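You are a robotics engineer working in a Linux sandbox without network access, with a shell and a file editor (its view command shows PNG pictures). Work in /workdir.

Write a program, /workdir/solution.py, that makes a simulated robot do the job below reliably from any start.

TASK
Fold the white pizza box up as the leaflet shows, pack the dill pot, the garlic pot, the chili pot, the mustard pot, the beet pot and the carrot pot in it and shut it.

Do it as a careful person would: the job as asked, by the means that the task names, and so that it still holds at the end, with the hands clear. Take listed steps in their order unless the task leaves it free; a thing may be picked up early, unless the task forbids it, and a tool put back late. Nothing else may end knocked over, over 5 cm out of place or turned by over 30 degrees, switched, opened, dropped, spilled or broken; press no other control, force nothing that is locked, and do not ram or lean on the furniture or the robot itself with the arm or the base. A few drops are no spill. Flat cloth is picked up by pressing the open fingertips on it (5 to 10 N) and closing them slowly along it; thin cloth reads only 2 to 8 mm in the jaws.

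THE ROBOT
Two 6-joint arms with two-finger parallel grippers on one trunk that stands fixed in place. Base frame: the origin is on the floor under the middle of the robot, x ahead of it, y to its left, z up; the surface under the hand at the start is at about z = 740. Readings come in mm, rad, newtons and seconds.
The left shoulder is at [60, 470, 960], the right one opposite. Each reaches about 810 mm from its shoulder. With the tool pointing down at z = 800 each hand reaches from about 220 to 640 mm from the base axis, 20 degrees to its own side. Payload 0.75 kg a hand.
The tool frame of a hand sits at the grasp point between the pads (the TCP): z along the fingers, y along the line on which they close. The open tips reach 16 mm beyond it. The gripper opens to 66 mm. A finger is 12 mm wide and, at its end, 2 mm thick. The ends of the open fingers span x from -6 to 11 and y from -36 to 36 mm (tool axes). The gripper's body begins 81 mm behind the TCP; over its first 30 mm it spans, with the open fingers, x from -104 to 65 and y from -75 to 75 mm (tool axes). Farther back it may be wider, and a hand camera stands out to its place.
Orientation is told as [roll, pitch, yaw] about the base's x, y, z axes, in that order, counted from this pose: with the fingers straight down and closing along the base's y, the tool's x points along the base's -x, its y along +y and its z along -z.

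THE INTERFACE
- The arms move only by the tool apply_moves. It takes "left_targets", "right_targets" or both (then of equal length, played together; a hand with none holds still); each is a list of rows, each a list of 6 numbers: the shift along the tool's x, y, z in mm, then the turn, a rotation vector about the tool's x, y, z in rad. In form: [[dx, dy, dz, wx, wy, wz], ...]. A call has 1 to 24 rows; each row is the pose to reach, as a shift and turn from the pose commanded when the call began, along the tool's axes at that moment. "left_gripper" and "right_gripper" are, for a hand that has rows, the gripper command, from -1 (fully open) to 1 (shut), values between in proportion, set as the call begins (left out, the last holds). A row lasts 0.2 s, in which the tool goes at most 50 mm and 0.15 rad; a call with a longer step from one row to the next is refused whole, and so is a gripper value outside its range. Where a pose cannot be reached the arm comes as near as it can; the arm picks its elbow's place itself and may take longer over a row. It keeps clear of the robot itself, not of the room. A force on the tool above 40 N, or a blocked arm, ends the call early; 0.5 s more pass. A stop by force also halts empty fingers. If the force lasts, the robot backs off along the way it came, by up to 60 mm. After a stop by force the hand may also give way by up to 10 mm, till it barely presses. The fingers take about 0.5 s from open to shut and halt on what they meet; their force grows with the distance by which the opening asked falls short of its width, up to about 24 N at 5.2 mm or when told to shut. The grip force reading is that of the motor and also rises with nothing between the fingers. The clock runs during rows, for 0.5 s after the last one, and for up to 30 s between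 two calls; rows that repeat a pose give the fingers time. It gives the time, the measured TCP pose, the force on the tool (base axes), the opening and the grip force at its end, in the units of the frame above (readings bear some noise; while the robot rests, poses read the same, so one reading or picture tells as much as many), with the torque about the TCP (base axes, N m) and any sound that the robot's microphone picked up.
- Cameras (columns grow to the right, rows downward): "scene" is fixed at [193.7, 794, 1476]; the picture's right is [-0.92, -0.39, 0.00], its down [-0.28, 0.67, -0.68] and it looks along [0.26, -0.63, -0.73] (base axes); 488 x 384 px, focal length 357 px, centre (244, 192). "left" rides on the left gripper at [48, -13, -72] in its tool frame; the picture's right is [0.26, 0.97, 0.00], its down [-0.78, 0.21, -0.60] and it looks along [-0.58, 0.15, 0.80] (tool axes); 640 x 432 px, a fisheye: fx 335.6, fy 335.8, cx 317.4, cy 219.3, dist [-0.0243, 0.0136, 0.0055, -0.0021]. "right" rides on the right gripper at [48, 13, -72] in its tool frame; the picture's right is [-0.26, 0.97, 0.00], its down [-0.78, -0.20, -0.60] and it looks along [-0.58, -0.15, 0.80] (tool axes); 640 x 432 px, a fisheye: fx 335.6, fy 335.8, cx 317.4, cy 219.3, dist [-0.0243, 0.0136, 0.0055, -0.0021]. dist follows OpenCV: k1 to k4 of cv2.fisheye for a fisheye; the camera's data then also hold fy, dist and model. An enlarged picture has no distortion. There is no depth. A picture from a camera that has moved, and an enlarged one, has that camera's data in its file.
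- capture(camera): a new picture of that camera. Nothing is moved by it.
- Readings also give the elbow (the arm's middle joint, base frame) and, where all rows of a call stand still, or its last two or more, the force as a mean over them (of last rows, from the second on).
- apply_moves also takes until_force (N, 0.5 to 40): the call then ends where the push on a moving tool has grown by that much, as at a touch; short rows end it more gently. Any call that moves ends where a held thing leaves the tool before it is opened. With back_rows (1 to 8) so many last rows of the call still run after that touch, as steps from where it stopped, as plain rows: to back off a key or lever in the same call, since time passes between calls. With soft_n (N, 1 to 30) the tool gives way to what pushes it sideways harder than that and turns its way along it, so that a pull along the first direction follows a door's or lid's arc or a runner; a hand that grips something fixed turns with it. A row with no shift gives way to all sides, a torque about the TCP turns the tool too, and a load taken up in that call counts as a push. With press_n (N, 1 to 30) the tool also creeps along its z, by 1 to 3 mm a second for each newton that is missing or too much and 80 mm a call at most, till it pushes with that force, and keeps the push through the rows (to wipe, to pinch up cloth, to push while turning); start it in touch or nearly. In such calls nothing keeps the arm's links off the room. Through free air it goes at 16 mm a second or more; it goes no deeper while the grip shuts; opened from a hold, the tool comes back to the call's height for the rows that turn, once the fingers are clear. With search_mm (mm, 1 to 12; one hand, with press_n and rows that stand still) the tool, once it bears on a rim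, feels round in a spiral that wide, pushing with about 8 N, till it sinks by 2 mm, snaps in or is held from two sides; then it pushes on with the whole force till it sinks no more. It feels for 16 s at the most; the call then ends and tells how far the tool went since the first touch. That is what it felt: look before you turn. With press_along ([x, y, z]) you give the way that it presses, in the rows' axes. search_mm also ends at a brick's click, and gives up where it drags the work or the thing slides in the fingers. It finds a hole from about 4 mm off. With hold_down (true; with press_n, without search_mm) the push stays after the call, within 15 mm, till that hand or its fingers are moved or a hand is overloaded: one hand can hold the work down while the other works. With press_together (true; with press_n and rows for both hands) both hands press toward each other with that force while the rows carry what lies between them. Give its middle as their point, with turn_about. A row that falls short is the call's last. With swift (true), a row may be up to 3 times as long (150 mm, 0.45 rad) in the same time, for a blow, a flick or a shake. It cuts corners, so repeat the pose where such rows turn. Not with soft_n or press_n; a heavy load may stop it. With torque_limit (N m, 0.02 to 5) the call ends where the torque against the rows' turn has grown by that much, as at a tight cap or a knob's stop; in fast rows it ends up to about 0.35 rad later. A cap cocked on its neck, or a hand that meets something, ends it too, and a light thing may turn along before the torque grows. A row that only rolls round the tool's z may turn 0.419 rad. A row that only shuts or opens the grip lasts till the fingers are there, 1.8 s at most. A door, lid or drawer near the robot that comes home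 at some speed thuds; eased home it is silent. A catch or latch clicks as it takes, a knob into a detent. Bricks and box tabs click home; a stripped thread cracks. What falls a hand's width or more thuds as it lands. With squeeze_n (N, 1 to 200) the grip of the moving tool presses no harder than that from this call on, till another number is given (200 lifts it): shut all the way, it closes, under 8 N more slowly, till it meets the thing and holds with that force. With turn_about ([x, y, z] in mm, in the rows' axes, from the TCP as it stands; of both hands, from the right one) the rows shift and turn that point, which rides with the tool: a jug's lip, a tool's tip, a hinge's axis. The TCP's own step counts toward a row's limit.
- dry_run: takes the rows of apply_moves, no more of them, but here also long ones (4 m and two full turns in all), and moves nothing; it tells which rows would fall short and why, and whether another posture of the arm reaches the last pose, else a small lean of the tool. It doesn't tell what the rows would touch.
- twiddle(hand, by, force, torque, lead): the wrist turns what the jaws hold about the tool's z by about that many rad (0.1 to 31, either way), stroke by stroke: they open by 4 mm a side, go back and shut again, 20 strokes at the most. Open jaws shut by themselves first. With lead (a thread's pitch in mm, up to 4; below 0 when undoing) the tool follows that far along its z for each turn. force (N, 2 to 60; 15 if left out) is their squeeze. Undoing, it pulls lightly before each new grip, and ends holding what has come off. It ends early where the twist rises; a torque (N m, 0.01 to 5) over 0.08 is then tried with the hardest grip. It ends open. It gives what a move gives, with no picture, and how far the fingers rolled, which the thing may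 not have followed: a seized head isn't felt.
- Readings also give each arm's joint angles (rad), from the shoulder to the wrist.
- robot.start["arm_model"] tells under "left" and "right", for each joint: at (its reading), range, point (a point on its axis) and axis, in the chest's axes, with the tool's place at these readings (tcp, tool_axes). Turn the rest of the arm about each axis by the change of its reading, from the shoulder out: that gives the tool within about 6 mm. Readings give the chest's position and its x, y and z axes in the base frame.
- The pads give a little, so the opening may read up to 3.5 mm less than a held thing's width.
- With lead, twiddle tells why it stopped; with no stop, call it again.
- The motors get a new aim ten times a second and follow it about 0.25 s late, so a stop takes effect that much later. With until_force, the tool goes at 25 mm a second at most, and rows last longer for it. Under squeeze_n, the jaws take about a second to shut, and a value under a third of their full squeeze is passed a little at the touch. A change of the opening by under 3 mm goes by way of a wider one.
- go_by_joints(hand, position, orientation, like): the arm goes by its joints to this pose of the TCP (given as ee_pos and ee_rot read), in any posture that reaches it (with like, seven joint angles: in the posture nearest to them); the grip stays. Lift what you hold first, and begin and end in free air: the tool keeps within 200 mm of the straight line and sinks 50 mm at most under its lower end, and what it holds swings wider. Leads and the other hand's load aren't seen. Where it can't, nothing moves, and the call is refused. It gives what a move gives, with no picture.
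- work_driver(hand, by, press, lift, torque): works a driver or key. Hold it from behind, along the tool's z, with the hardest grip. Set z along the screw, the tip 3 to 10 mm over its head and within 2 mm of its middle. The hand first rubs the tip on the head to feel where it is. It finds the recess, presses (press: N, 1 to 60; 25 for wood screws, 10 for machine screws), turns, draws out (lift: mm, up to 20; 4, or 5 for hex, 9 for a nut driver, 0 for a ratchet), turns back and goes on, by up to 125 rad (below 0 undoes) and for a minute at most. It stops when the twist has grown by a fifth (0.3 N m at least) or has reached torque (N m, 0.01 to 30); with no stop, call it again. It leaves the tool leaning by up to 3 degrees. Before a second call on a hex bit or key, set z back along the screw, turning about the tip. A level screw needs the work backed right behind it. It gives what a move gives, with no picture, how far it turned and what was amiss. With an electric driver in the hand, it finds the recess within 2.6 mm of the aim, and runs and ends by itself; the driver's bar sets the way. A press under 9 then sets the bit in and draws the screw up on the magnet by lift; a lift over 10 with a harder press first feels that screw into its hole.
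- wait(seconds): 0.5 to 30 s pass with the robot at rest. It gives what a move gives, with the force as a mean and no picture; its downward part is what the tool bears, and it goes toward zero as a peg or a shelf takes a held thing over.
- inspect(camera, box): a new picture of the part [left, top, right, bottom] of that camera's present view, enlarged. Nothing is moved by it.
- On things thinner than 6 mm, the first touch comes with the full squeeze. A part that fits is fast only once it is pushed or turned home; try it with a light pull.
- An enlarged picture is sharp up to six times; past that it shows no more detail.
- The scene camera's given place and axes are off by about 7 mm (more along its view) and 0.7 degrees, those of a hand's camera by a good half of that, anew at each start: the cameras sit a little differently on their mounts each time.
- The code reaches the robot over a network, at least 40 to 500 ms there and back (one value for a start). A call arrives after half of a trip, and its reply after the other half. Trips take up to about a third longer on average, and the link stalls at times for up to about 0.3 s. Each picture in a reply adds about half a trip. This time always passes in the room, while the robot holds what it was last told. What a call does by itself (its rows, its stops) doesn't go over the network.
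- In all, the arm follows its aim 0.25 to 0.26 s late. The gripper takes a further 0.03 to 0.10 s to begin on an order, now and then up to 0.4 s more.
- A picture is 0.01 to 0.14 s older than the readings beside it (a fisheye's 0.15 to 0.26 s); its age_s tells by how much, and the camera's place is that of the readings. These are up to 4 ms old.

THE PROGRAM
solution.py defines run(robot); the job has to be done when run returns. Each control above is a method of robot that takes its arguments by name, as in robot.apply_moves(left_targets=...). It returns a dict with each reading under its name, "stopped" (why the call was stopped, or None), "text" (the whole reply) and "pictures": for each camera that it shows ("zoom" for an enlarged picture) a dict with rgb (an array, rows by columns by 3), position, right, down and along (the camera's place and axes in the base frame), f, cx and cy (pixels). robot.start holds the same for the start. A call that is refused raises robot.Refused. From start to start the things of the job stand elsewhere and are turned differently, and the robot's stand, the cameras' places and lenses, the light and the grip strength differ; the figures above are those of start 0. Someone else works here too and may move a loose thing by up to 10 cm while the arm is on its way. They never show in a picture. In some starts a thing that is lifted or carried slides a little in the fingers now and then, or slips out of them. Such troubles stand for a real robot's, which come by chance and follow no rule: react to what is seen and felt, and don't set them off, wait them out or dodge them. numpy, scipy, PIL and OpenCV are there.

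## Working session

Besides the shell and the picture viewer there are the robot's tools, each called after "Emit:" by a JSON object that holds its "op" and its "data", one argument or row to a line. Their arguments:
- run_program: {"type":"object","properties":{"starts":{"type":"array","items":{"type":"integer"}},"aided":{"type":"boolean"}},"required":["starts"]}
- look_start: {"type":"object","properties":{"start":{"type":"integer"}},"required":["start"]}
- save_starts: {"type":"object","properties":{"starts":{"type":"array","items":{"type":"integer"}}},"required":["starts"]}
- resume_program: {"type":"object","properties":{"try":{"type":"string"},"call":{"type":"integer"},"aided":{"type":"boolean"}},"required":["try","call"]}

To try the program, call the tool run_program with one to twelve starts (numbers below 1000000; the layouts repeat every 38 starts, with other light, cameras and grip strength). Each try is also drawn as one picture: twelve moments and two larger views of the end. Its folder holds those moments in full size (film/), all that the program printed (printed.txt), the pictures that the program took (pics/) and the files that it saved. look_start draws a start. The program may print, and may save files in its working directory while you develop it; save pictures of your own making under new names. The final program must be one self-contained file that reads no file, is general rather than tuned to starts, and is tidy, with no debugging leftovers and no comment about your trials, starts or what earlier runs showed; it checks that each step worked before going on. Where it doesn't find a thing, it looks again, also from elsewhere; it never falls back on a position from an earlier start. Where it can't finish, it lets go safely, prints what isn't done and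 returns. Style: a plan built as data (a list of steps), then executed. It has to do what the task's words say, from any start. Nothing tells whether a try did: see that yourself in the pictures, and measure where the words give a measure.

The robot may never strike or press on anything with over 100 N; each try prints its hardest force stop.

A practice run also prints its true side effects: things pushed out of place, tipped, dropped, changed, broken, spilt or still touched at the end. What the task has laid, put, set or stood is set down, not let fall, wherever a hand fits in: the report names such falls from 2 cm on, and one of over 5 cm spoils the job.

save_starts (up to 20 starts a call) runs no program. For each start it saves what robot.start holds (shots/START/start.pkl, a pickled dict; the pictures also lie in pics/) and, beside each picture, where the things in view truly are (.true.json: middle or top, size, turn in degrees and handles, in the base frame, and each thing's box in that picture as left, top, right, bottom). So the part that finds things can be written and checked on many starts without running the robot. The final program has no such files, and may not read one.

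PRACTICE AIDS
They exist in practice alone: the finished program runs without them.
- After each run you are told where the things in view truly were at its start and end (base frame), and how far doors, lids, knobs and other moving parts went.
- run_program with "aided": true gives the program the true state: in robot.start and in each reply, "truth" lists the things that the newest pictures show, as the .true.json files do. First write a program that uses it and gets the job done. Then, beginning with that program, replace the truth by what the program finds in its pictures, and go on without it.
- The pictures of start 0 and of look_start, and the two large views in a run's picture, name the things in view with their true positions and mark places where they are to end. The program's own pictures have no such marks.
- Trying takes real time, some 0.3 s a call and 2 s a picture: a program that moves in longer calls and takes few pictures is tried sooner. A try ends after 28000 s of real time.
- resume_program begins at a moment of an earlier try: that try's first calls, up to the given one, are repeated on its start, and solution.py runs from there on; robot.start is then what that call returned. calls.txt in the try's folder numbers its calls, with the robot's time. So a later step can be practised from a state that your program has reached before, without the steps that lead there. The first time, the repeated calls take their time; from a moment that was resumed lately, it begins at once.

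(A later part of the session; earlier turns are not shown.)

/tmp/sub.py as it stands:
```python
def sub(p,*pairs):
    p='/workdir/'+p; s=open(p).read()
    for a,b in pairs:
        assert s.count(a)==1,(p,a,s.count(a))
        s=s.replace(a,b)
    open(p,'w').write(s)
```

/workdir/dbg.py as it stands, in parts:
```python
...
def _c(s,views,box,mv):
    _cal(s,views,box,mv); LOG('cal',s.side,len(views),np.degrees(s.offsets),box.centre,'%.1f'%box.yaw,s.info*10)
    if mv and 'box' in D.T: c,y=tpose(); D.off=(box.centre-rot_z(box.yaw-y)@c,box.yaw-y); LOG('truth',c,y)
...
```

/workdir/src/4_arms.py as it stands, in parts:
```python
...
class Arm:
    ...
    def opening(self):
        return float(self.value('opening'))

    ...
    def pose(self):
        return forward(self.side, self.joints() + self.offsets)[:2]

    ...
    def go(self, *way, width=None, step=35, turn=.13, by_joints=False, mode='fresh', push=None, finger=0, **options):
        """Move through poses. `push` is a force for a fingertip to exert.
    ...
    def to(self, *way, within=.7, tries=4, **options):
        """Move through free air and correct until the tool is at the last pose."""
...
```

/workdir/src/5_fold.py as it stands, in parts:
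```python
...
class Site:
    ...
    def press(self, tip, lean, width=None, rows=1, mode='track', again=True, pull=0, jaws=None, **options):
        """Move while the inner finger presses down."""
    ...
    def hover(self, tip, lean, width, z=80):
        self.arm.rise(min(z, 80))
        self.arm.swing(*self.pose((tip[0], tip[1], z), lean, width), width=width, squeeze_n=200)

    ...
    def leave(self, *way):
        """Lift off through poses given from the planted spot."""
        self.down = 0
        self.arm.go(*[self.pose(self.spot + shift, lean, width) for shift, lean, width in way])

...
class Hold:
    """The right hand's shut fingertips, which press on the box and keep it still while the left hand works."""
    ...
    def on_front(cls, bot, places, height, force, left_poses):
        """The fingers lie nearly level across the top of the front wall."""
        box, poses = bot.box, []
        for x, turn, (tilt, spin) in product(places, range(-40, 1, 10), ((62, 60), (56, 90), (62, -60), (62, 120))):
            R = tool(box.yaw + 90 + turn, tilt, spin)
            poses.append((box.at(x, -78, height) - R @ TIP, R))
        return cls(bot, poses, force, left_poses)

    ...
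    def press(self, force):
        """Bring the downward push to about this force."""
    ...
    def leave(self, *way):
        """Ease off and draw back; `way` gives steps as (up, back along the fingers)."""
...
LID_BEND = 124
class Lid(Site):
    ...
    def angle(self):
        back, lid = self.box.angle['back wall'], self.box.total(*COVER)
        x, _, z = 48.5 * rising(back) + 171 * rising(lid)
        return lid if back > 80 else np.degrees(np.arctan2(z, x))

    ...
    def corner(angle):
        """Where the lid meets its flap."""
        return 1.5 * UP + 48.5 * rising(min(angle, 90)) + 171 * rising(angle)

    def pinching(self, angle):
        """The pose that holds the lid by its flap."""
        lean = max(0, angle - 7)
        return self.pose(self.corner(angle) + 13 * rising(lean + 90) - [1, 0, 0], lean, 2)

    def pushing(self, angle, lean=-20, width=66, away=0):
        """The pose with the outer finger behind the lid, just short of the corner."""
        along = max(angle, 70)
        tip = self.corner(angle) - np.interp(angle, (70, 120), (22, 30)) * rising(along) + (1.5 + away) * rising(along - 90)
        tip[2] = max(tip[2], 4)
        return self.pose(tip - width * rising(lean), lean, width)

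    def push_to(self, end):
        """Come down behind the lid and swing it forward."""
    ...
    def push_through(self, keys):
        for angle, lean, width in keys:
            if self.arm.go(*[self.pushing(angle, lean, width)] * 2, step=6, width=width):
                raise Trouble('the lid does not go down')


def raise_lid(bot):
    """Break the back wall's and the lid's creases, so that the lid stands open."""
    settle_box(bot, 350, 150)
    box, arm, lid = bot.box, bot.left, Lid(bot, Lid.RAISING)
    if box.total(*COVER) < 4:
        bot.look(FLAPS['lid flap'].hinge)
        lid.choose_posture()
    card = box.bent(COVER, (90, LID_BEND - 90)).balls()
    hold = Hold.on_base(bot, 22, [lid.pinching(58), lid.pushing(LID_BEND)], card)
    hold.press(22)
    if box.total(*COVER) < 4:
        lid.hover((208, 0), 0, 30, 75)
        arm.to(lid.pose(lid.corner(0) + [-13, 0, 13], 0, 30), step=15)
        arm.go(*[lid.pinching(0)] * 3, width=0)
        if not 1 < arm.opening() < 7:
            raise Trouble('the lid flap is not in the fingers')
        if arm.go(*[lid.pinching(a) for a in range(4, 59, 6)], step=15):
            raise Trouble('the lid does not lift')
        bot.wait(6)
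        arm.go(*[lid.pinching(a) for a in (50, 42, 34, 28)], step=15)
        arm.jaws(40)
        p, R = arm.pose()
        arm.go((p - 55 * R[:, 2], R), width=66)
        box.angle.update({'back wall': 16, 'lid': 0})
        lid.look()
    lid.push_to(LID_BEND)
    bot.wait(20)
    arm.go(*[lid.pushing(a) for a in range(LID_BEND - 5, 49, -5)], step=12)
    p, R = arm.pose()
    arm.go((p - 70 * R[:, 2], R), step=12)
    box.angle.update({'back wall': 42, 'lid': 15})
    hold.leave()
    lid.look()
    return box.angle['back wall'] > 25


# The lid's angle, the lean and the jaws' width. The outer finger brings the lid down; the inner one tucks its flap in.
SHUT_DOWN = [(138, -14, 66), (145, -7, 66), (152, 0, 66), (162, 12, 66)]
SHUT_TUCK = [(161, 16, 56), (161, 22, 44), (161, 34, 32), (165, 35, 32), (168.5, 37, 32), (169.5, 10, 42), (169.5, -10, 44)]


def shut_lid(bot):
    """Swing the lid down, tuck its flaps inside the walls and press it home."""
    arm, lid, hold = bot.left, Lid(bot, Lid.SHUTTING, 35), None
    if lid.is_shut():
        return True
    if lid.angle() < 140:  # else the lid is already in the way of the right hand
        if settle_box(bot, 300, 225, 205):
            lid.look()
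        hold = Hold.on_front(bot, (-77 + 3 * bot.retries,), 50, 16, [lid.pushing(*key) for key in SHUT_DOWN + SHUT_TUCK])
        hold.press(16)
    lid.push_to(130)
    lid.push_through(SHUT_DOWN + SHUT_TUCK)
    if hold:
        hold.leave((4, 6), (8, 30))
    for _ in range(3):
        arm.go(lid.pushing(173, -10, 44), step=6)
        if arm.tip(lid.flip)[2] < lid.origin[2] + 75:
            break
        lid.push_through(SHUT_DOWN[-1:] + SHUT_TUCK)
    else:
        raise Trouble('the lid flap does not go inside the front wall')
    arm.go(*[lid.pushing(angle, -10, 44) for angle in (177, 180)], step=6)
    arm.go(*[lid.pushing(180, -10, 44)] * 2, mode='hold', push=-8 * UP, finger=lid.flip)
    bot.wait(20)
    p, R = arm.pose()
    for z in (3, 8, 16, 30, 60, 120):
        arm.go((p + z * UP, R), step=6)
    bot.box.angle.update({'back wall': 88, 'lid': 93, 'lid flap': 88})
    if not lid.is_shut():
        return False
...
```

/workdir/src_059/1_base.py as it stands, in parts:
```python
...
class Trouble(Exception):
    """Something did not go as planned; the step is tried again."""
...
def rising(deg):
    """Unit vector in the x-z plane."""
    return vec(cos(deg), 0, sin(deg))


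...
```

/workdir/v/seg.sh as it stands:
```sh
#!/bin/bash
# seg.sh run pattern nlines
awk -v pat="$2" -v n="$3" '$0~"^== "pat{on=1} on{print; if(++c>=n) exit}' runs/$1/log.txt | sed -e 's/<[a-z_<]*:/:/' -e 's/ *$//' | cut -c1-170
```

```bash
cd /workdir; cat src/4_arms.py
```

```text
# ---------------------------------------------------------------------------------------------------------- the arms

class Arm:
    """One arm. It corrects for the joints' offsets, friction and softness."""

    def __init__(self, bot, side):
        self.bot, self.side = bot, side
        self.offsets, self.mount = np.zeros(6), MOUNT[side]
        self.lag_up = np.radians([.12, .6, .55, .1, .35, .15])
        self.lag_down = np.radians([.12, 1.15, .5, .25, .45, .15])
        self.aim = self.travel = self.lens = None
        self.command, self.direction, self.adrift = self.reading(), np.zeros(6), False

    def rebase(self):
        """After a stop the robot counts from where the tool stands."""
        self.command, self.direction, self.adrift = self.reading(), np.zeros(6), True

    def value(self, name):
        return np.array(self.bot.last[f'{self.side}_{name}'])

    def reading(self):
        return self.value('ee_pos'), Rotation.from_euler('xyz', self.value('ee_rot')).as_matrix() @ POINTING_DOWN

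    def opening(self):
        return float(self.value('opening'))

    def grip_force(self):
        return float(self.value('gripper_force'))

    def pressing(self):
        return self.value('contact_force')[2]

    def joints(self):
        told, solved = np.delete(self.value('joint angles'), 2), inverse(self.side, *self.reading())
        return told if solved is None or abs(solved - told).max() > .02 else (told + solved) / 2

    def pose(self):
        return forward(self.side, self.joints() + self.offsets)[:2]

    def tip(self, finger=0):
        p, R = self.pose()
        return p + R @ (TIP + [0, finger * self.opening() / 2, 0])

    def solve(self, p, R):
        inward = SHOULDER[self.side] - p + HAND * R[:, 2]
        q = inverse(self.side, p + inward * np.clip(1 - (UPPER_ARM + FOREARM - 1.5) / norm(inward), 0, .01), R)
        if q is None or np.maximum(q - self.offsets - JOINT_HIGH, JOINT_LOW - q + self.offsets).max() > .04:
            raise Trouble(f'the {self.side} hand cannot reach there')
        return np.clip(q - self.offsets, JOINT_LOW + .002, JOINT_HIGH - .002)

    def joint_path(self, start, way, step, turn, by_joints):
        path = []
        for (p0, R0), (p1, R1) in zip([start] + way, way):
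            if by_joints:
                q0, q1 = self.solve(p0, R0), self.solve(p1, R1)
                n = max(abs(q1 - q0) @ [600, 600, 450, 0, 200, 0] / step, abs(q1 - q0).max() / turn)
                path += list(np.linspace(q0, q1, int(n) + 2)[1:])
            else:
                w = log_rot(R0.T @ R1)
                n = max(1, int(np.ceil(max(norm(p1 - p0) / step, norm(w) / turn))))
                path += [self.solve(p0 + (p1 - p0) * i / n, R0 @ rot(w * i / n)) for i in range(1, n + 1)]
        return path

    def go(self, *way, width=None, step=35, turn=.13, by_joints=False, mode='fresh', push=None, finger=0, **options):
        """Move through poses. `push` is a force for a fingertip to exert.

        Mode 'fresh' starts from the measured pose and 'free' also learns the friction. 'track' goes on from the last
        aim, and 'hold' does so without changing the allowance for friction.
        """
        fresh = mode in ('fresh', 'free')
        start = self.pose() if fresh else self.aim
        q = self.joints() if fresh else self.solve(*start)
        path = self.joint_path(start, list(way), step, turn, by_joints)
        self.aim, self.travel = way[-1], path[-1] - (path[-3] if len(path) > 2 else self.joints())
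        poses = []
        for goal in path:
            moving = (abs(goal - q) > (.0007 if fresh else .002)) & (mode != 'hold')
            self.direction, q = np.where(moving, np.sign(goal - q), self.direction), np.where(moving, goal, q)
            command = goal + self.lag_up * (self.direction > 0) - self.lag_down * (self.direction < 0)
            if push is not None:
                command += strain(self.side, goal, push, finger * self.opening() / 2)
            command = np.clip(command, JOINT_LOW + .002, JOINT_HIGH - .002)
            command[2] = max(command[2], .21)
            poses.append(forward(self.side, command)[:2])
        stop = self.send(poses, width, **options)
        if mode == 'free' and not stop:
            self.learn()
        return stop

    def send(self, poses, width=None, **options):
        """Play commanded poses, with the jaws told to `width`. Returns why the robot stopped early, if it did."""
        rows = []
        for (p0, R0), (p1, R1) in zip([self.command] + poses, poses):
            w = log_rot(R0.T @ R1)
            n = int(max(norm(p1 - p0) / 48, norm(w) / .145)) + 1
            rows += [(p0 + (p1 - p0) * i / n, R0 @ rot(w * i / n)) for i in range(1, n + 1)]
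        if width is not None:
            options[f'{self.side}_gripper'] = float(np.clip(1 - width / 33, -1, 1))
        for first in range(0, len(rows), 24):
            part, (p0, R0) = rows[first:first + 24], self.command
            options[f'{self.side}_targets'] = [[*(R0.T @ (p - p0)), *log_rot(R0.T @ R)] for p, R in part]
            reply = self.bot.note(self.bot.robot.apply_moves(**options))
            self.command = part[-1]
            if reply['stopped'] or 'out of reach' in reply['text']:
                self.rebase()
                if 'would meet' in reply['text']:
                    raise Trouble('the robot is in its own way')
                return reply['stopped'] or 'out of reach'
        return None

    def learn(self):
        """Update how far each joint trails its command."""
        command = inverse(self.side, *self.command)
        if command is not None:
            lag = command - self.joints()
            self.lag_up += .4 * (self.travel > .01) * (np.clip(lag, -.01, .035) - self.lag_up)
            self.lag_down += .4 * (self.travel < -.01) * (np.clip(-lag, -.01, .035) - self.lag_down)

    def to(self, *way, within=.7, tries=4, **options):
        """Move through free air and correct until the tool is at the last pose."""
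        if self.go(*way, mode='free', **options):
            raise Trouble(f'the {self.side} hand met something')
        p, R = way[-1]
        goal = self.solve(p, R)
        for _ in range(tries):
            now, axes = self.pose()
            command = inverse(self.side, *self.command)
            if command is None or (norm(now - p) < within and norm(log_rot(axes @ R.T)) < .008):
                return
            error = goal - self.joints()
            off = abs(error) > [.0008, .0008, .001, .003, .002, .004]
            reversing = off & (np.sign(error) != self.direction)
            lag = .85 * np.where(error > 0, self.lag_up, -self.lag_down)
            command = np.where(reversing, goal + lag, command + off * error)
            self.direction = np.where(off, np.sign(error), self.direction)
            pose = forward(self.side, np.clip(command, JOINT_LOW, JOINT_HIGH))[:2]
            if norm(pose[0] - self.command[0]) > 45:
                return
            self.send([pose])

    def jaws(self, width, rows=3, **options):
        return self.send([self.command] * rows, width, **options)

    def rise(self, height):
        """Lift the fingertips straight up to at least this height above the table."""
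        p, R = self.pose()
        lift = TABLE + height - min(self.tip(1)[2], self.tip(-1)[2])
        if lift > 8:
            above = [p + lift * UP + k * level(bearing(SHOULDER[self.side] - p)) for k in (0, 15, 30, 50)]
            self.go((max(above, key=lambda at: min(room(self.side, at, R), .1)), R))

    def raised(self, p, R, height, back):
        """A pose above this one and drawn toward the shoulder, farther if need be; or None."""
        inward = level(bearing(SHOULDER[self.side] - p))
        options = (vec(*p[:2], max(p[2], TABLE + height)) + (back + k) * inward for k in (0, 30, 60, 90))
        return next(((at, R) for at in options if room(self.side, at, R) > .2), None)

    def way_to(self, p, R):
        """Poses that lead to this one without brushing the other arm, the box or anything else."""
        other = self.bot.left if self is self.bot.right else self.bot.right
        groups = [balls(other.side, *other.pose(), other.opening()) + [0, 0, 0, 10], self.bot.things]
        groups += [self.bot.box.balls()] if self.bot.box else []
        here, options = self.pose(), []
        for k, detour in enumerate((None, (0, 80), (150, 0), (210, 0), (150, 80), (280, 0), (280, 80), (340, 0))):
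            way = [self.raised(*here, *detour), self.raised(p, R, *detour), (p, R)] if detour else [(p, R)]
            if all(way):
                path = [self.joints()] + self.joint_path(here, way, 25, .2, True)
                bodies = [balls(self.side, *forward(self.side, q + self.offsets)[:2], self.opening()) for q in path]
                gaps = np.array([[gap(group, body) for group in groups] for body in bodies])
                options.append(((gaps - gaps[[0, -1]].min(0, initial=12)).min(), -k, way))
                if options[-1][0] > -2:
                    break
        return max(options)[2]

    def swing(self, p, R, **options):
        """Go to a pose in free air by the joints."""
        if self.adrift:
            here, axes = self.command = self.reading()
            self.adrift = False
            with suppress(self.bot.robot.Refused):
                self.bot.note(self.bot.robot.go_by_joints(
                    hand=self.side, position=here.tolist(), like=self.value('joint angles').tolist(),
                    orientation=Rotation.from_matrix(axes @ POINTING_DOWN).as_euler('xyz').tolist()))
        if self.go(*self.way_to(p, R), by_joints=True, mode='free', **options):
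            raise Trouble(f'the {self.side} hand met something')

    def park(self):
        s = 1 if self.side == 'left' else -1
        p = vec(330, s * 320, TABLE + 280)
        if norm(self.pose()[0] - p) > 30:
            self.rise(75)
            self.swing(p, tool(-s * 20), width=66, squeeze_n=200)

    def camera(self, joints, offsets=None, mount=None):
        p, R = forward(self.side, joints + (self.offsets if offsets is None else offsets))[:2]
        at, axes = mount or self.mount
        return p + R @ at, R @ axes

    def picture(self):
        """A picture from the resting hand, with the corrected camera pose."""
        self.jaws(None, 1)
        pic = Picture(self.bot.robot.capture(camera=self.side)['pictures'][self.side])
        at, axes = MOUNT[self.side]
        R = pic.R @ axes.T
        pic.joints = inverse(self.side, pic.p - R @ at, R)
        pic.p, pic.R = self.camera(pic.joints)
        return pic

    def picture_from(self, options):
        """A picture from the cheapest of these poses."""
        if not options:
            raise Trouble('there is no view of that place')
        self.rise(75)
        self.swing(*min(options, key=lambda option: option[0])[1:], width=66, squeeze_n=200)
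        return self.picture()

    def foresee(self, p, R):
        """The camera as it would stand at this tool pose, with the part of its view that the fingers hide."""
        pic = copy(self.lens)
        pic.p, pic.R = p + R @ self.mount[0], R @ self.mount[1]
        return pic

    def calibrate(self, views, box, move_box):
        """Fit the joint offsets, the camera mount and maybe the blank's pose to views of the flat blank."""
        views = [(pic, *fit) for pic in views for fit in [fit_flat(pic, box)] if fit]
        if len(views) < 3:
            raise Trouble(f'the {self.side} camera does not see the blank well enough')
        self.lens = copy(views[0][0])
        self.lens.dark = np.median([view[0].dark for view in views], 0)
        seen_tips = np.median([find_fingertips(view[0], self.side) for view in views], 0)
        tips = TIP + np.outer([-1, 1] if self.side == 'left' else [1, -1], [0, 32.9, 0])
        spread = vec(1.5, 1, 1, 1.5, 2, 3, 3, 3, 3, .4, .4, .4, *([60, 60, 1.5, 8] if move_box else [.3, .3, .3, .1]))
        at, axes = MOUNT[self.side]

        def unpack(x):
            mount = at + x[6:9], rot(np.radians(x[9:12])) @ axes
            return np.radians(x[:6]), mount, box.centre + x[12:15], box.yaw + x[15]

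        def errors(x):
            offsets, mount, centre, yaw = unpack(x)
            out = [x / spread, (views[0][0].project(tips, *mount) - seen_tips).ravel() / .7]
            for pic, model, pixels, outward in views:
                uv = pic.project(centre + model @ rot_z(yaw).T, *self.camera(pic.joints, offsets, mount))
                r = ((uv - pixels) * outward).sum(1)
                out.append(r / (1 + (r / .7) ** 2) ** .25 / 1.2)
            return np.concatenate(out)

        fit = least_squares(errors, np.zeros(16))
        self.info = np.percentile(abs(fit.fun), [50, 80, 95])
        if np.percentile(abs(fit.fun), 85) > 1.2:
            raise Trouble(f'the views of the {self.side} camera do not agree')
        self.offsets, self.mount, centre, yaw = unpack(fit.x)
        if move_box:
            box.centre, box.yaw = centre, yaw


class Bot:
    """The robot and what it knows of the job."""

    def __init__(self, robot):
        self.robot, self.last = robot, robot.start
        self.left, self.right = Arm(self, 'left'), Arm(self, 'right')
        self.box = None
        self.fixed = {}  # the angles of hinges that are locked
        self.pots = {}
        self.free_to = None  # the y up to which the table is bare beyond the lid
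        self.clear_from = 165  # the least y of the box at which the pots leave room to fold its front
        self.bare_spots = None
        self.things = np.zeros((0, 4))  # whatever else stands on the table, as spheres
        self.finished = set()
        self.clicks = self.retries = 0

    def note(self, reply):
        self.last = reply
        self.clicks += reply['text'].count('click')
        if reply['stopped']:
            self.left.rebase()
            self.right.rebase()
        return reply

    def wait(self, seconds):
        self.note(self.robot.wait(seconds=seconds))

    def viewpoints(self, arm, target, heading, height):
        """Tool poses that hold the camera above a point, or as nearly as may be, and how far each is from that."""
        home, card = level(bearing(SHOULDER[arm.side] - target)), self.box and self.box.balls()
        for turn in range(-150, 181, 30):
            R = tool(heading + turn)
            for back in range(0, 330, 15):
                p = target + height * UP + 70 * R[:, 0] - R @ arm.mount[0] + back * home
                if room(arm.side, p, R) > .6 and p[0] > 230:
                    if not self.box or gap(card, balls(arm.side, p, R, 66)) > 20:
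                        yield abs(turn) + back, p, R
                    break

    def view(self, arm, target, heading, height):
        """Take a picture of a place from above."""
        return arm.picture_from(list(self.viewpoints(arm, target, heading, height)))

    def look(self, at=(0, 0), moved=(), heading=None, height=215):
        """Update the box's pose and the hinges that `moved`. Take the most telling view, and more until it is certain."""
        arm, box, pics = self.left, self.box, []
        heading = bearing(-arm.pose()[1][:, 0]) if heading is None else heading
        pivot, inward = box.at(*at), box.at(0, 60) - box.at(*at)
        moved = tuple(name for name in moved if name not in self.fixed)
        for higher in (0, 25, 130, 150, 60):
            options = []
            for target in (pivot, pivot + inward * min(1, 55 / (norm(inward) + 1))):
                for detour, p, R in self.viewpoints(arm, target, heading, height + higher):
                    pic = arm.foresee(p, R)
                    if all(pic.R[:, 2] @ other.R[:, 2] < .93 for other in pics):
                        options.append((doubt_left(box, pics + [pic], moved, pivot) + detour / 600, p, R))
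            pics.append(arm.picture_from(options))
            guess, sureness = track(box, pics, moved, pivot)
            if sureness >= 1 - .12 * (len(pics) - 1):
                box.centre, box.yaw, box.angle = guess.centre, guess.yaw, guess.angle | self.fixed
                return pics[-1]
        raise Trouble('the box cannot be made out')
```

```bash
cd /workdir; for r in runs/060_start* runs/059_start*; do echo "$r $(v/seg.sh $(basename $r) "fold up the back wall" 60 | grep -B3 "raise_lid: .* ph -\?[01] w [0-9]/" | cut -d'|' -f1,2 | awk '{printf "%s,%s,%s lf%s; ", $4,$6,$8,$(NF-7)}')"; done
```

```text
runs/060_start43 
runs/060_start45 206,14,236 lf81; 207,14,237 lf81; 206,14,237 lf81; 221,15,223 lf90; 
runs/060_start46 206,14,236 lf73; 207,15,237 lf73; 207,15,237 lf73; 219,14,221 lf90; 
runs/060_start50 206,13,235 lf73; 206,13,236 lf73; 207,15,236 lf73; 219,15,221 lf89; 
runs/060_start51 209,16,239 lf73; 207,13,237 lf73; 206,13,236 lf73; 222,15,223 lf90; 
runs/060_start53 223,18,256 lf30; 226,19,256 lf31; 207,18,238 lf59; 218,18,220 lf90; 
runs/060_start58 206,14,236 lf73; 206,14,236 lf73; 206,15,236 lf73; 220,15,222 lf90; 
runs/060_start59 206,14,236 lf73; 205,15,235 lf73; 206,14,236 lf73; 221,14,223 lf90; 
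runs/060_start66 208,15,237 lf73; 207,15,237 lf73; 207,14,237 lf73; 218,14,220 lf89; 
runs/060_start69 230,17,261 lf25; 210,18,240 lf63; 203,16,233 lf66; 216,16,218 lf90; 
runs/060_start72 206,16,236 lf73; 207,14,237 lf73; 206,14,236 lf73; 217,15,219 lf89; 
runs/060_start75 206,14,236 lf73; 207,14,236 lf73; 207,15,237 lf73; 221,15,223 lf90; 
runs/059_start42 207,14,237 lf73; 206,14,236 lf73; 207,15,237 lf73; 220,16,222 lf90; 
runs/059_start45 206,15,236 lf73; 206,15,236 lf73; 206,14,236 lf73; 220,14,222 lf90; 
runs/059_start47 207,15,237 lf73; 207,13,237 lf73; 206,14,236 lf73; 218,15,220 lf90; 
runs/059_start48 206,13,236 lf73; 206,13,236 lf73; 206,15,236 lf73; 220,16,222 lf90; 
runs/059_start52 209,74,239 lf73; 206,14,236 lf73; 207,14,236 lf73; 221,15,223 lf91; 
runs/059_start57 206,14,236 lf73; 206,15,236 lf73; 206,15,236 lf73; 218,15,220 lf89; 
runs/059_start64 
runs/059_start67 207,13,237 lf73; 206,14,236 lf73; 207,14,236 lf73; 221,15,223 lf90; 
runs/059_start70 205,13,235 lf74; 205,14,235 lf74; 207,14,236 lf74; 219,14,221 lf90; 
runs/059_start72 
runs/059_start73 207,13,237 lf73; 207,13,237 lf73; 207,14,237 lf73; 219,14,221 lf90; 
runs/059_start75 206,13,236 lf74; 207,14,237 lf74; 207,14,237 lf74; 221,14,223 lf90; awk: cmd. line:1: (FILENAME=- FNR=1) fatal: attempt to access field -1
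awk: cmd. line:1: (FILENAME=- FNR=1) fatal: attempt to access field -1
```

```bash
cd /workdir; rm -rf src_060; cp -r src src_060; cat /tmp/sub.py; grep -h "TRACK.* ok bw,l" runs/060_start*/log.txt runs/059_start*/log.txt | grep -o "bw=[0-9-]* l=[0-9-]*" | sort | uniq -c | sort -k2 | awk '{printf "%s:%s,%s ",$1,$2,$3}'
```

```text
def sub(p,*pairs):
    p='/workdir/'+p; s=open(p).read()
    for a,b in pairs:
        assert s.count(a)==1,(p,a,s.count(a))
        s=s.replace(a,b)
    open(p,'w').write(s)
1:bw=15,l=-1 3:bw=15,l=-2 3:bw=16,l=-1 3:bw=16,l=-2 2:bw=16,l=-3 1:bw=17,l=-2 2:bw=17,l=-3 1:bw=17,l=-4 2:bw=18,l=-3 1:bw=18,l=-4 1:bw=18,l=-5 1:bw=28,l=-1 1:bw=33,l=-8 1:bw=40,l=-3 1:bw=43,l=14 1:bw=43,l=64 2:bw=44,l=11 5:bw=44,l=12 6:bw=44,l=13 1:bw=44,l=9 2:bw=45,l=10 5:bw=45,l=11 9:bw=45,l=12 1:bw=45,l=13 7:bw=46,l=10 4:bw=46,l=11 2:bw=46,l=12 1:bw=46,l=59 1:bw=46,l=9 2:bw=47,l=11 4:bw=47,l=9 2:bw=48,l=7 1:bw=52,l=50 1:bw=52,l=56 1:bw=53,l=49 1:bw=53,l=56 1:bw=54,l=55 1:bw=56,l=49 1:bw=58,l=46 1:bw=85,l=82 2:bw=87,l=80 1:bw=87,l=88 1:bw=87,l=92 1:bw=87,l=93 1:bw=87,l=94 1:bw=88,l=79 1:bw=88,l=85 1:bw=88,l=88 1:bw=88,l=90 2:bw=88,l=91 1:bw=88,l=92 17:bw=88,l=93 22:bw=88,l=94 1:bw=89,l=78 
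```

```bash
cd /workdir; cat > /tmp/e1.py <<'EOF'
import sys; sys.path.insert(0,'/tmp')
from sub import sub
sub('src/5_fold.py',
('''    def pushing(self, angle, lean=-20, width=66, away=0):
        """The pose with the outer finger behind the lid, just short of the corner."""
        along = max(angle, 70)
        tip = self.corner(angle) - np.interp(angle, (70, 120), (22, 30)) * rising(along) + (1.5 + away) * rising(along - 90)
        tip[2] = max(tip[2], 4)
        return self.pose(tip - width * rising(lean), lean, width)
''','''    def pushing(self, angle, lean=-20, width=66, inward=0, away=0):
        """The pose with the outer finger behind the lid, just short of the corner."""
        along, short = max(angle, 70), np.interp(angle, (70, 120), (22, 30)) + inward
        tip = self.corner(angle) - short * rising(along) + (1.5 + away) * rising(along - 90)
        tip[2] = max(tip[2], 4)
        return self.pose(tip - width * rising(lean), lean, width)

    def height(self):
        """How high the outer finger rests on the lid."""
        return self.arm.tip(self.flip)[2] - self.origin[2]
'''),
('''        for angle, lean, width in keys:
            if self.arm.go(*[self.pushing(angle, lean, width)] * 2, step=6, width=width):
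''','''        for angle, lean, width, *inward in keys:
            if self.arm.go(*[self.pushing(angle, lean, width, *inward)] * 2, step=6, width=width):
'''),
('''        lid.hover((208, 0), 0, 30, 75)
        arm.to(lid.pose(lid.corner(0) + [-13, 0, 13], 0, 30), step=15)
        arm.go(*[lid.pinching(0)] * 3, width=0)
        if not 1 < arm.opening() < 7:
            raise Trouble('the lid flap is not in the fingers')
''','''        inside_flap = lid.corner(0) + [-13, 0, 13]
        lid.hover(inside_flap, 0, 48, 75)
        arm.to(lid.pose(inside_flap, 0, 48), step=15, within=1.5)
        arm.to(lid.pose(inside_flap, 0, 28), step=6, width=28)
        arm.go(*[lid.pinching(0)] * 3, width=0)
        if not 1 < arm.opening() < 7:
            raise Trouble('the lid flap is not in the fingers')
        hold.press(22)
'''),
('''    lid.push_to(LID_BEND)
''','''    hold.press(22)
    lid.push_to(LID_BEND)
'''),
("return box.angle['back wall'] > 25","return box.angle['back wall'] > 37 - 6 * bot.retries"),
('''SHUT_DOWN = [(138, -14, 66), (145, -7, 66), (152, 0, 66), (162, 12, 66)]
SHUT_TUCK = [(161, 16, 56), (161, 22, 44), (161, 34, 32), (165, 35, 32), (168.5, 37, 32), (169.5, 10, 42), (169.5, -10, 44)]
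''','''SHUT_DOWN = [(138, -14, 66), (145, -7, 66), (152, 0, 66)]


def tucking(inward):
    """The rest of the way; the fingers reach this much farther in while they bend the flap."""
    bending = [(angle, 35, 32, inward) for angle in (161, 165, 168, 170)]
    return [(162, 12, 66), (161, 16, 56), (161, 22, 44), *bending, (170.5, 10, 42), (170.5, -10, 44)]
'''),
('''        hold = Hold.on_front(bot, (-77 + 3 * bot.retries,), 50, 16, [lid.pushing(*key) for key in SHUT_DOWN + SHUT_TUCK])
        hold.press(16)
    lid.push_to(130)
    lid.push_through(SHUT_DOWN + SHUT_TUCK)
    if hold:
        hold.leave((4, 6), (8, 30))
    for _ in range(3):
        arm.go(lid.pushing(173, -10, 44), step=6)
        if arm.tip(lid.flip)[2] < lid.origin[2] + 75:
            break
        lid.push_through(SHUT_DOWN[-1:] + SHUT_TUCK)
    else:
        raise Trouble('the lid flap does not go inside the front wall')
''','''        way = [lid.pushing(*key) for key in SHUT_DOWN + tucking(4)]
        hold = Hold.on_front(bot, (-77 + 3 * bot.retries,), 50, 16, way)
        hold.press(16)
    lid.push_to(130)
    if hold:
        hold.press(16)
    lid.push_through(SHUT_DOWN)
    for inward in (4, 7, 10):
        lid.push_through(tucking(inward))
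        if lid.height() < 79:  # else the flap stands on the front wall
            break
    if hold:
        hold.leave((4, 6), (8, 30))
    arm.go(lid.pushing(173, -10, 44), step=6)
    if lid.height() > 75:
        raise Trouble('the lid flap does not go inside the front wall')
'''))
sub('src/4_arms.py',("        self.info = np.percentile(abs(fit.fun), [50, 80, 95])\n",""))
sub('dbg.py',(",s.info*10)",")"))
EOF
python /tmp/e1.py; grep -n "\.info" src/*.py dbg.py mock.py v/*.py | cut -c1-150; cat src/1_base.py src/3_see.py
```

```text
src/3b_track.py:189:    track.info = found, expected, doubt, margins
src/3b_track.py:208:    fit_flat.info = (found & (abs(miss) < 1)).sum(), len(found)
src/3b_track.py:248:    find_pots.info = []
src/3b_track.py:266:        find_pots.info.append((top, colour, miss, on_rim.sum()))
v/ev.py:15:        out.append(dict(run=run,i=i,step=s['step'],moved=s['moved'],ok=ok,sure=sure,got=(b.centre,b.yaw,b.angle),truth=s['truth'],prior=s['
v/evp.py:12:        for top,c,ms,r in find_pots.info:
"""Fold a pizza box from its flat blank, pack the six pots in it and shut the lid.

Lengths are in mm. Angles are in degrees, except for joints and rotation vectors. The box frame lies in the middle of
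the base, with X toward the right side wall, Y toward the lid and Z up from the table.
"""
from collections import namedtuple
from contextlib import suppress
from copy import copy
from itertools import product

import cv2
import numpy as np
from scipy import ndimage
from scipy.optimize import least_squares
from scipy.spatial import KDTree
from scipy.spatial.transform import Rotation


class Trouble(Exception):
    """Something did not go as planned; the step is tried again."""


# ---------------------------------------------------------------------------------------------------------- geometry

def vec(*v):
    return np.array(v, float)


def sin(deg):
    return np.sin(np.radians(deg))


def cos(deg):
    return np.cos(np.radians(deg))


def norm(v):
    return np.linalg.norm(v, axis=-1)


def rot(v):
    return cv2.Rodrigues(np.asarray(v, float))[0]


def log_rot(R):
    return Rotation.from_matrix(R).as_rotvec()


def rot_x(deg):
    return rot([np.radians(deg), 0, 0])


def rot_y(deg):
    return rot([0, np.radians(deg), 0])


def rot_z(deg):
    return rot([0, 0, np.radians(deg)])


def level(deg):
    """Unit vector in the x-y plane."""
    return vec(cos(deg), sin(deg), 0)


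def rising(deg):
    """Unit vector in the x-z plane."""
    return vec(cos(deg), 0, sin(deg))


def distance_to(things, points):
    """How far each point lies from the nearest of the things, seen from above."""
    return KDTree(things[:, :2]).query(points[:, :2])[0]


def bearing(v):
    return np.degrees(np.arctan2(v[1], v[0]))


UP = vec(0, 0, 1)
TABLE = 740.0

# --------------------------------------------------------------------------------------------------------- the robot

SHOULDER = {'left': vec(60, 470, 960), 'right': vec(60, -470, 960)}
UPPER_ARM, FOREARM, HAND, ELBOW_OFFSET = 305.94, 300.0, 199.7, 0.1974
JOINT_LOW = vec(-3.05, -1.815, 0.035, -3.05, -1.83, -3.05)
JOINT_HIGH = vec(3.05, 1.2217, 3.106, 3.05, 2.199, 3.05)
STIFFNESS = vec(65, 250, 200, 90, 120, 10)  # N m / rad
POINTING_DOWN = np.diag([-1.0, 1, -1])
TIP = vec(4.3, 0, 16.3)  # between the fingertips, in the tool frame
CAMERA_AT = vec(48.4, -12.9, -72.2)
CAMERA_AXES = np.array([[.2565, .9665, 0], [-.7758, .2059, -.5965], [-.5765, .153, .8026]]).T
MOUNT = {'left': (CAMERA_AT, CAMERA_AXES),
         'right': (CAMERA_AT * [1, -1, 1], np.diag([1, -1, 1]) @ CAMERA_AXES @ np.diag([-1, 1, 1]))}
HULL = np.array([(x, s * y, z) for s in (1, -1) for x, y, z in
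                 ((-130, 30, -120), (65, 25, -72), (20, 75, -81), (-20, 75, -81), (0, 35, -200))], float)
FINGER_BALLS = np.array([(4, 2, 9, 8), (5, 7, -16, 12), (5, 12, -48, 20)], float)
HAND_BALLS = np.array([(0, 52, -96, 26), (0, -52, -96, 26), (0, 0, -100, 35), (52, 0, -78, 24), (-60, 0, -108, 34),
                       (-105, 0, -118, 32), (0, 0, -150, 42), (0, 0, -200, 45)], float)


def tool(heading, tilt=0, spin=0):
    """Tool axes with the fingers down, then tilted toward `heading`, where the camera also looks."""
    return rot_z(heading) @ rot_y(-tilt) @ POINTING_DOWN @ rot_z(spin)


def forward(side, q):
    """Tool position and axes, and a point on each joint's axis and that axis."""
    s = -1 if side == 'left' else 1
    a = rot([0, 0, s * q[0]])
    b = a @ rot([0, q[1], 0])
    c = b @ rot([0, q[2], 0])
    d = c @ rot([0, 0, s * q[3]])
    e = d @ rot([0, q[4], 0])
    f = e @ rot([0, 0, s * q[5]])
    shoulder = SHOULDER[side]
    elbow = shoulder + b @ rising(90 - np.degrees(ELBOW_OFFSET)) * UPPER_ARM
    wrist = elbow + c[:, 2] * FOREARM
    return (wrist + f[:, 2] * HAND, f, [shoulder, shoulder, elbow, wrist, wrist, wrist],
            [s * a[:, 2], a[:, 1], b[:, 1], s * c[:, 2], d[:, 1], s * e[:, 2]])


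def inverse(side, p, R):
    """Joint angles for a tool pose, or None out of reach."""
    s = -1 if side == 'left' else 1
    w = p - R[:, 2] * HAND - SHOULDER[side]
    d = norm(w)
    if not 60 < d < UPPER_ARM + FOREARM - 1:
        return None
    turn, lean = np.arctan2(w[1], w[0]), np.arctan2(np.hypot(w[0], w[1]), w[2])
    upper = lean - np.arccos((UPPER_ARM ** 2 + d * d - FOREARM ** 2) / (2 * UPPER_ARM * d)) - ELBOW_OFFSET
    fore = lean + np.arccos((FOREARM ** 2 + d * d - UPPER_ARM ** 2) / (2 * FOREARM * d))
    m = (rot([0, 0, turn]) @ rot([0, fore, 0])).T @ R
    return vec(s * turn, upper, fore - upper, s * np.arctan2(m[1, 2], m[0, 2]), np.arccos(np.clip(m[2, 2], -1, 1)),
               s * np.arctan2(m[2, 1], -m[2, 0]))


def room(side, p, R):
    """How freely an arm takes a pose: 1 or more is free, below 0 is impossible."""
    reach = (UPPER_ARM + FOREARM - 4 - norm(p - R[:, 2] * HAND - SHOULDER[side])) / 30
    q = inverse(side, p, R) if reach > 0 else None
    if q is None:
        return min(reach, 0) - .1
    hull = p + HULL @ R.T
    trunk = np.maximum(hull[:, 0] - 180, hull[:, 2] - 900).min()
    return min(reach, trunk / 15, min((q - JOINT_LOW).min(), (JOINT_HIGH - q).min(), q[4] - .15) / .15)


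def strain(side, q, push, across=0):
    """How far the joints have to be aimed beyond their place for a fingertip to exert a force."""
    p, R, points, axes = forward(side, q)
    return (np.cross(p + R @ (TIP + [0, across, 0]) - np.array(points), push) * axes).sum(1) / 1000 / STIFFNESS


def balls(side, p, R, width=0):
    """The fingers, hand and forearm as spheres (x, y, z, radius)."""
    elbow, wrist = forward(side, inverse(side, p, R))[2][2:4]
    finger = FINGER_BALLS + [0, width / 2, 0, 0]
    hand = np.r_[finger, finger * [1, -1, 1, 1], HAND_BALLS]
    return np.r_[np.c_[p + hand[:, :3] @ R.T, hand[:, 3]], np.c_[np.linspace(wrist, elbow, 6), np.full(6, 42)]]


def gap(a, b):
    return (norm(a[:, None, :3] - b[None, :, :3]) - a[:, None, 3] - b[None, :, 3]).min(initial=999)


# ---------------------------------------------------------------------------------------------------------- pictures

class Picture:
    """A picture with its camera's lens and pose."""

    def __init__(self, data):
        self.rgb = data['rgb']
        self.p = np.array(data['position'], float)
        u, _, v = np.linalg.svd(np.c_[data['right'], data['down'], data['along']])
        self.R = u @ v
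        self.f = vec(data['f'], data.get('fy', data['f']))
        self.c = vec(data['cx'], data['cy']) - .5
        self.dist = data['dist'] if data.get('model') == 'fisheye' else None
        self.joints = None
        soft = cv2.GaussianBlur(self.rgb.astype('f4'), (0, 0), .7)
        red, blue, bright = soft[..., 0], soft[..., 2], soft.max(2)
        pale = (blue > .6 * red) & (bright > 90)
        white = np.percentile(blue[pale], 80) if pale.sum() > 200 else 180.0
        dark = cv2.morphologyEx((bright < .42 * white).astype('u1'), cv2.MORPH_OPEN, np.ones((7, 7)))
        self.dark = cv2.dilate(dark, np.ones((7, 7))).astype('f4')  # where the robot hides the scene
        hidden = np.where(self.dark, np.nan, 0).astype('f4')
        self.card = hidden + np.maximum(blue - .35 * red, 0) / white  # high on white card, low on wood and cut edges
        self.neutral = hidden + np.clip((blue / (red + 5) - .5) / .2, 0, 1)

    def project(self, points, p=None, R=None):
        x = (points - (self.p if p is None else p)) @ (self.R if R is None else R)
        if self.dist is None:
            return self.c + self.f * x[..., :2] / np.maximum(x[..., 2:], 1)
        r = np.hypot(x[..., 0], x[..., 1]) + 1e-9
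        t = np.arctan2(r, x[..., 2])
        return self.c + self.f * x[..., :2] * (t * np.polyval([*self.dist[::-1], 1], t * t) / r)[..., None]


def sample(image, uv, fill=0):
    if not uv.size:
        return np.zeros(uv.shape[:-1] + image.shape[2:])
    flat = np.asarray(uv, 'f4').reshape(len(uv), -1, 2)
    out = cv2.remap(image.astype('f4', copy=False), flat[..., 0], flat[..., 1], cv2.INTER_LINEAR, borderValue=fill)
    return out.reshape(uv.shape[:-1] + image.shape[2:])


# The outlines of the open fingertips in the left camera, about their usual pixels.
FINGERTIPS = [(vec(213, 141), np.array([[-48.1, -7.1], [1.7, -15.6], [-1.7, 15.6], [-20.7, 52.9]]), 1),
              (vec(419.5, 191), np.array([[44.7, 11.1], [6.3, -13.0], [-6.3, 13.0], [1.0, 52.4]]), -1)]


def find_fingertips(pic, side):
    bright = cv2.GaussianBlur(pic.rgb.astype('f4').max(2), (0, 0), .7)
    contrast = np.log(bright + 20)

    def mirrored(uv):
        return uv if side == 'left' else uv * [-1, 1] + [2 * pic.c[0], 0]

    tips = []
    for usual, shape, turn in FINGERTIPS:
        points = np.concatenate([a + np.outer(np.linspace(.12, .88, 12), b - a) for a, b in zip(shape, shape[1:])])
        along = np.diff(shape, axis=0)
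        outward = np.repeat(turn * along[:, ::-1] * [1, -1] / norm(along)[:, None], 12, axis=0)
        grid = usual + np.mgrid[-28:29, -28:29].reshape(2, -1, 1).transpose(1, 2, 0)
        outside, inside = (sample(contrast, mirrored(grid + points + k * outward)) for k in (2, -2))
        tip = grid[np.minimum(outside - inside, .7).mean(1).argmax(), 0]
        steps = np.arange(-5, 5.1, .5)
        for spread in (2, .8, .8):
            profile = sample(bright, mirrored((tip + points)[:, None] + outward[:, None] * steps[:, None]))
            rise = np.maximum(profile[:, 2:] - profile[:, :-2], 0) ** 2
            offset = rise @ steps[1:-1] / (rise.sum(1) + 1e-6)
            weight = np.minimum(rise.max(1) / 300, 1) / (1 + (offset / spread) ** 2)
            tip = tip + np.linalg.solve(outward.T @ (outward * weight[:, None]) + 1e-3 * np.eye(2),
                                        outward.T @ (weight * offset))
        tips.append(mirrored(tip))
    return np.array(tips)
```

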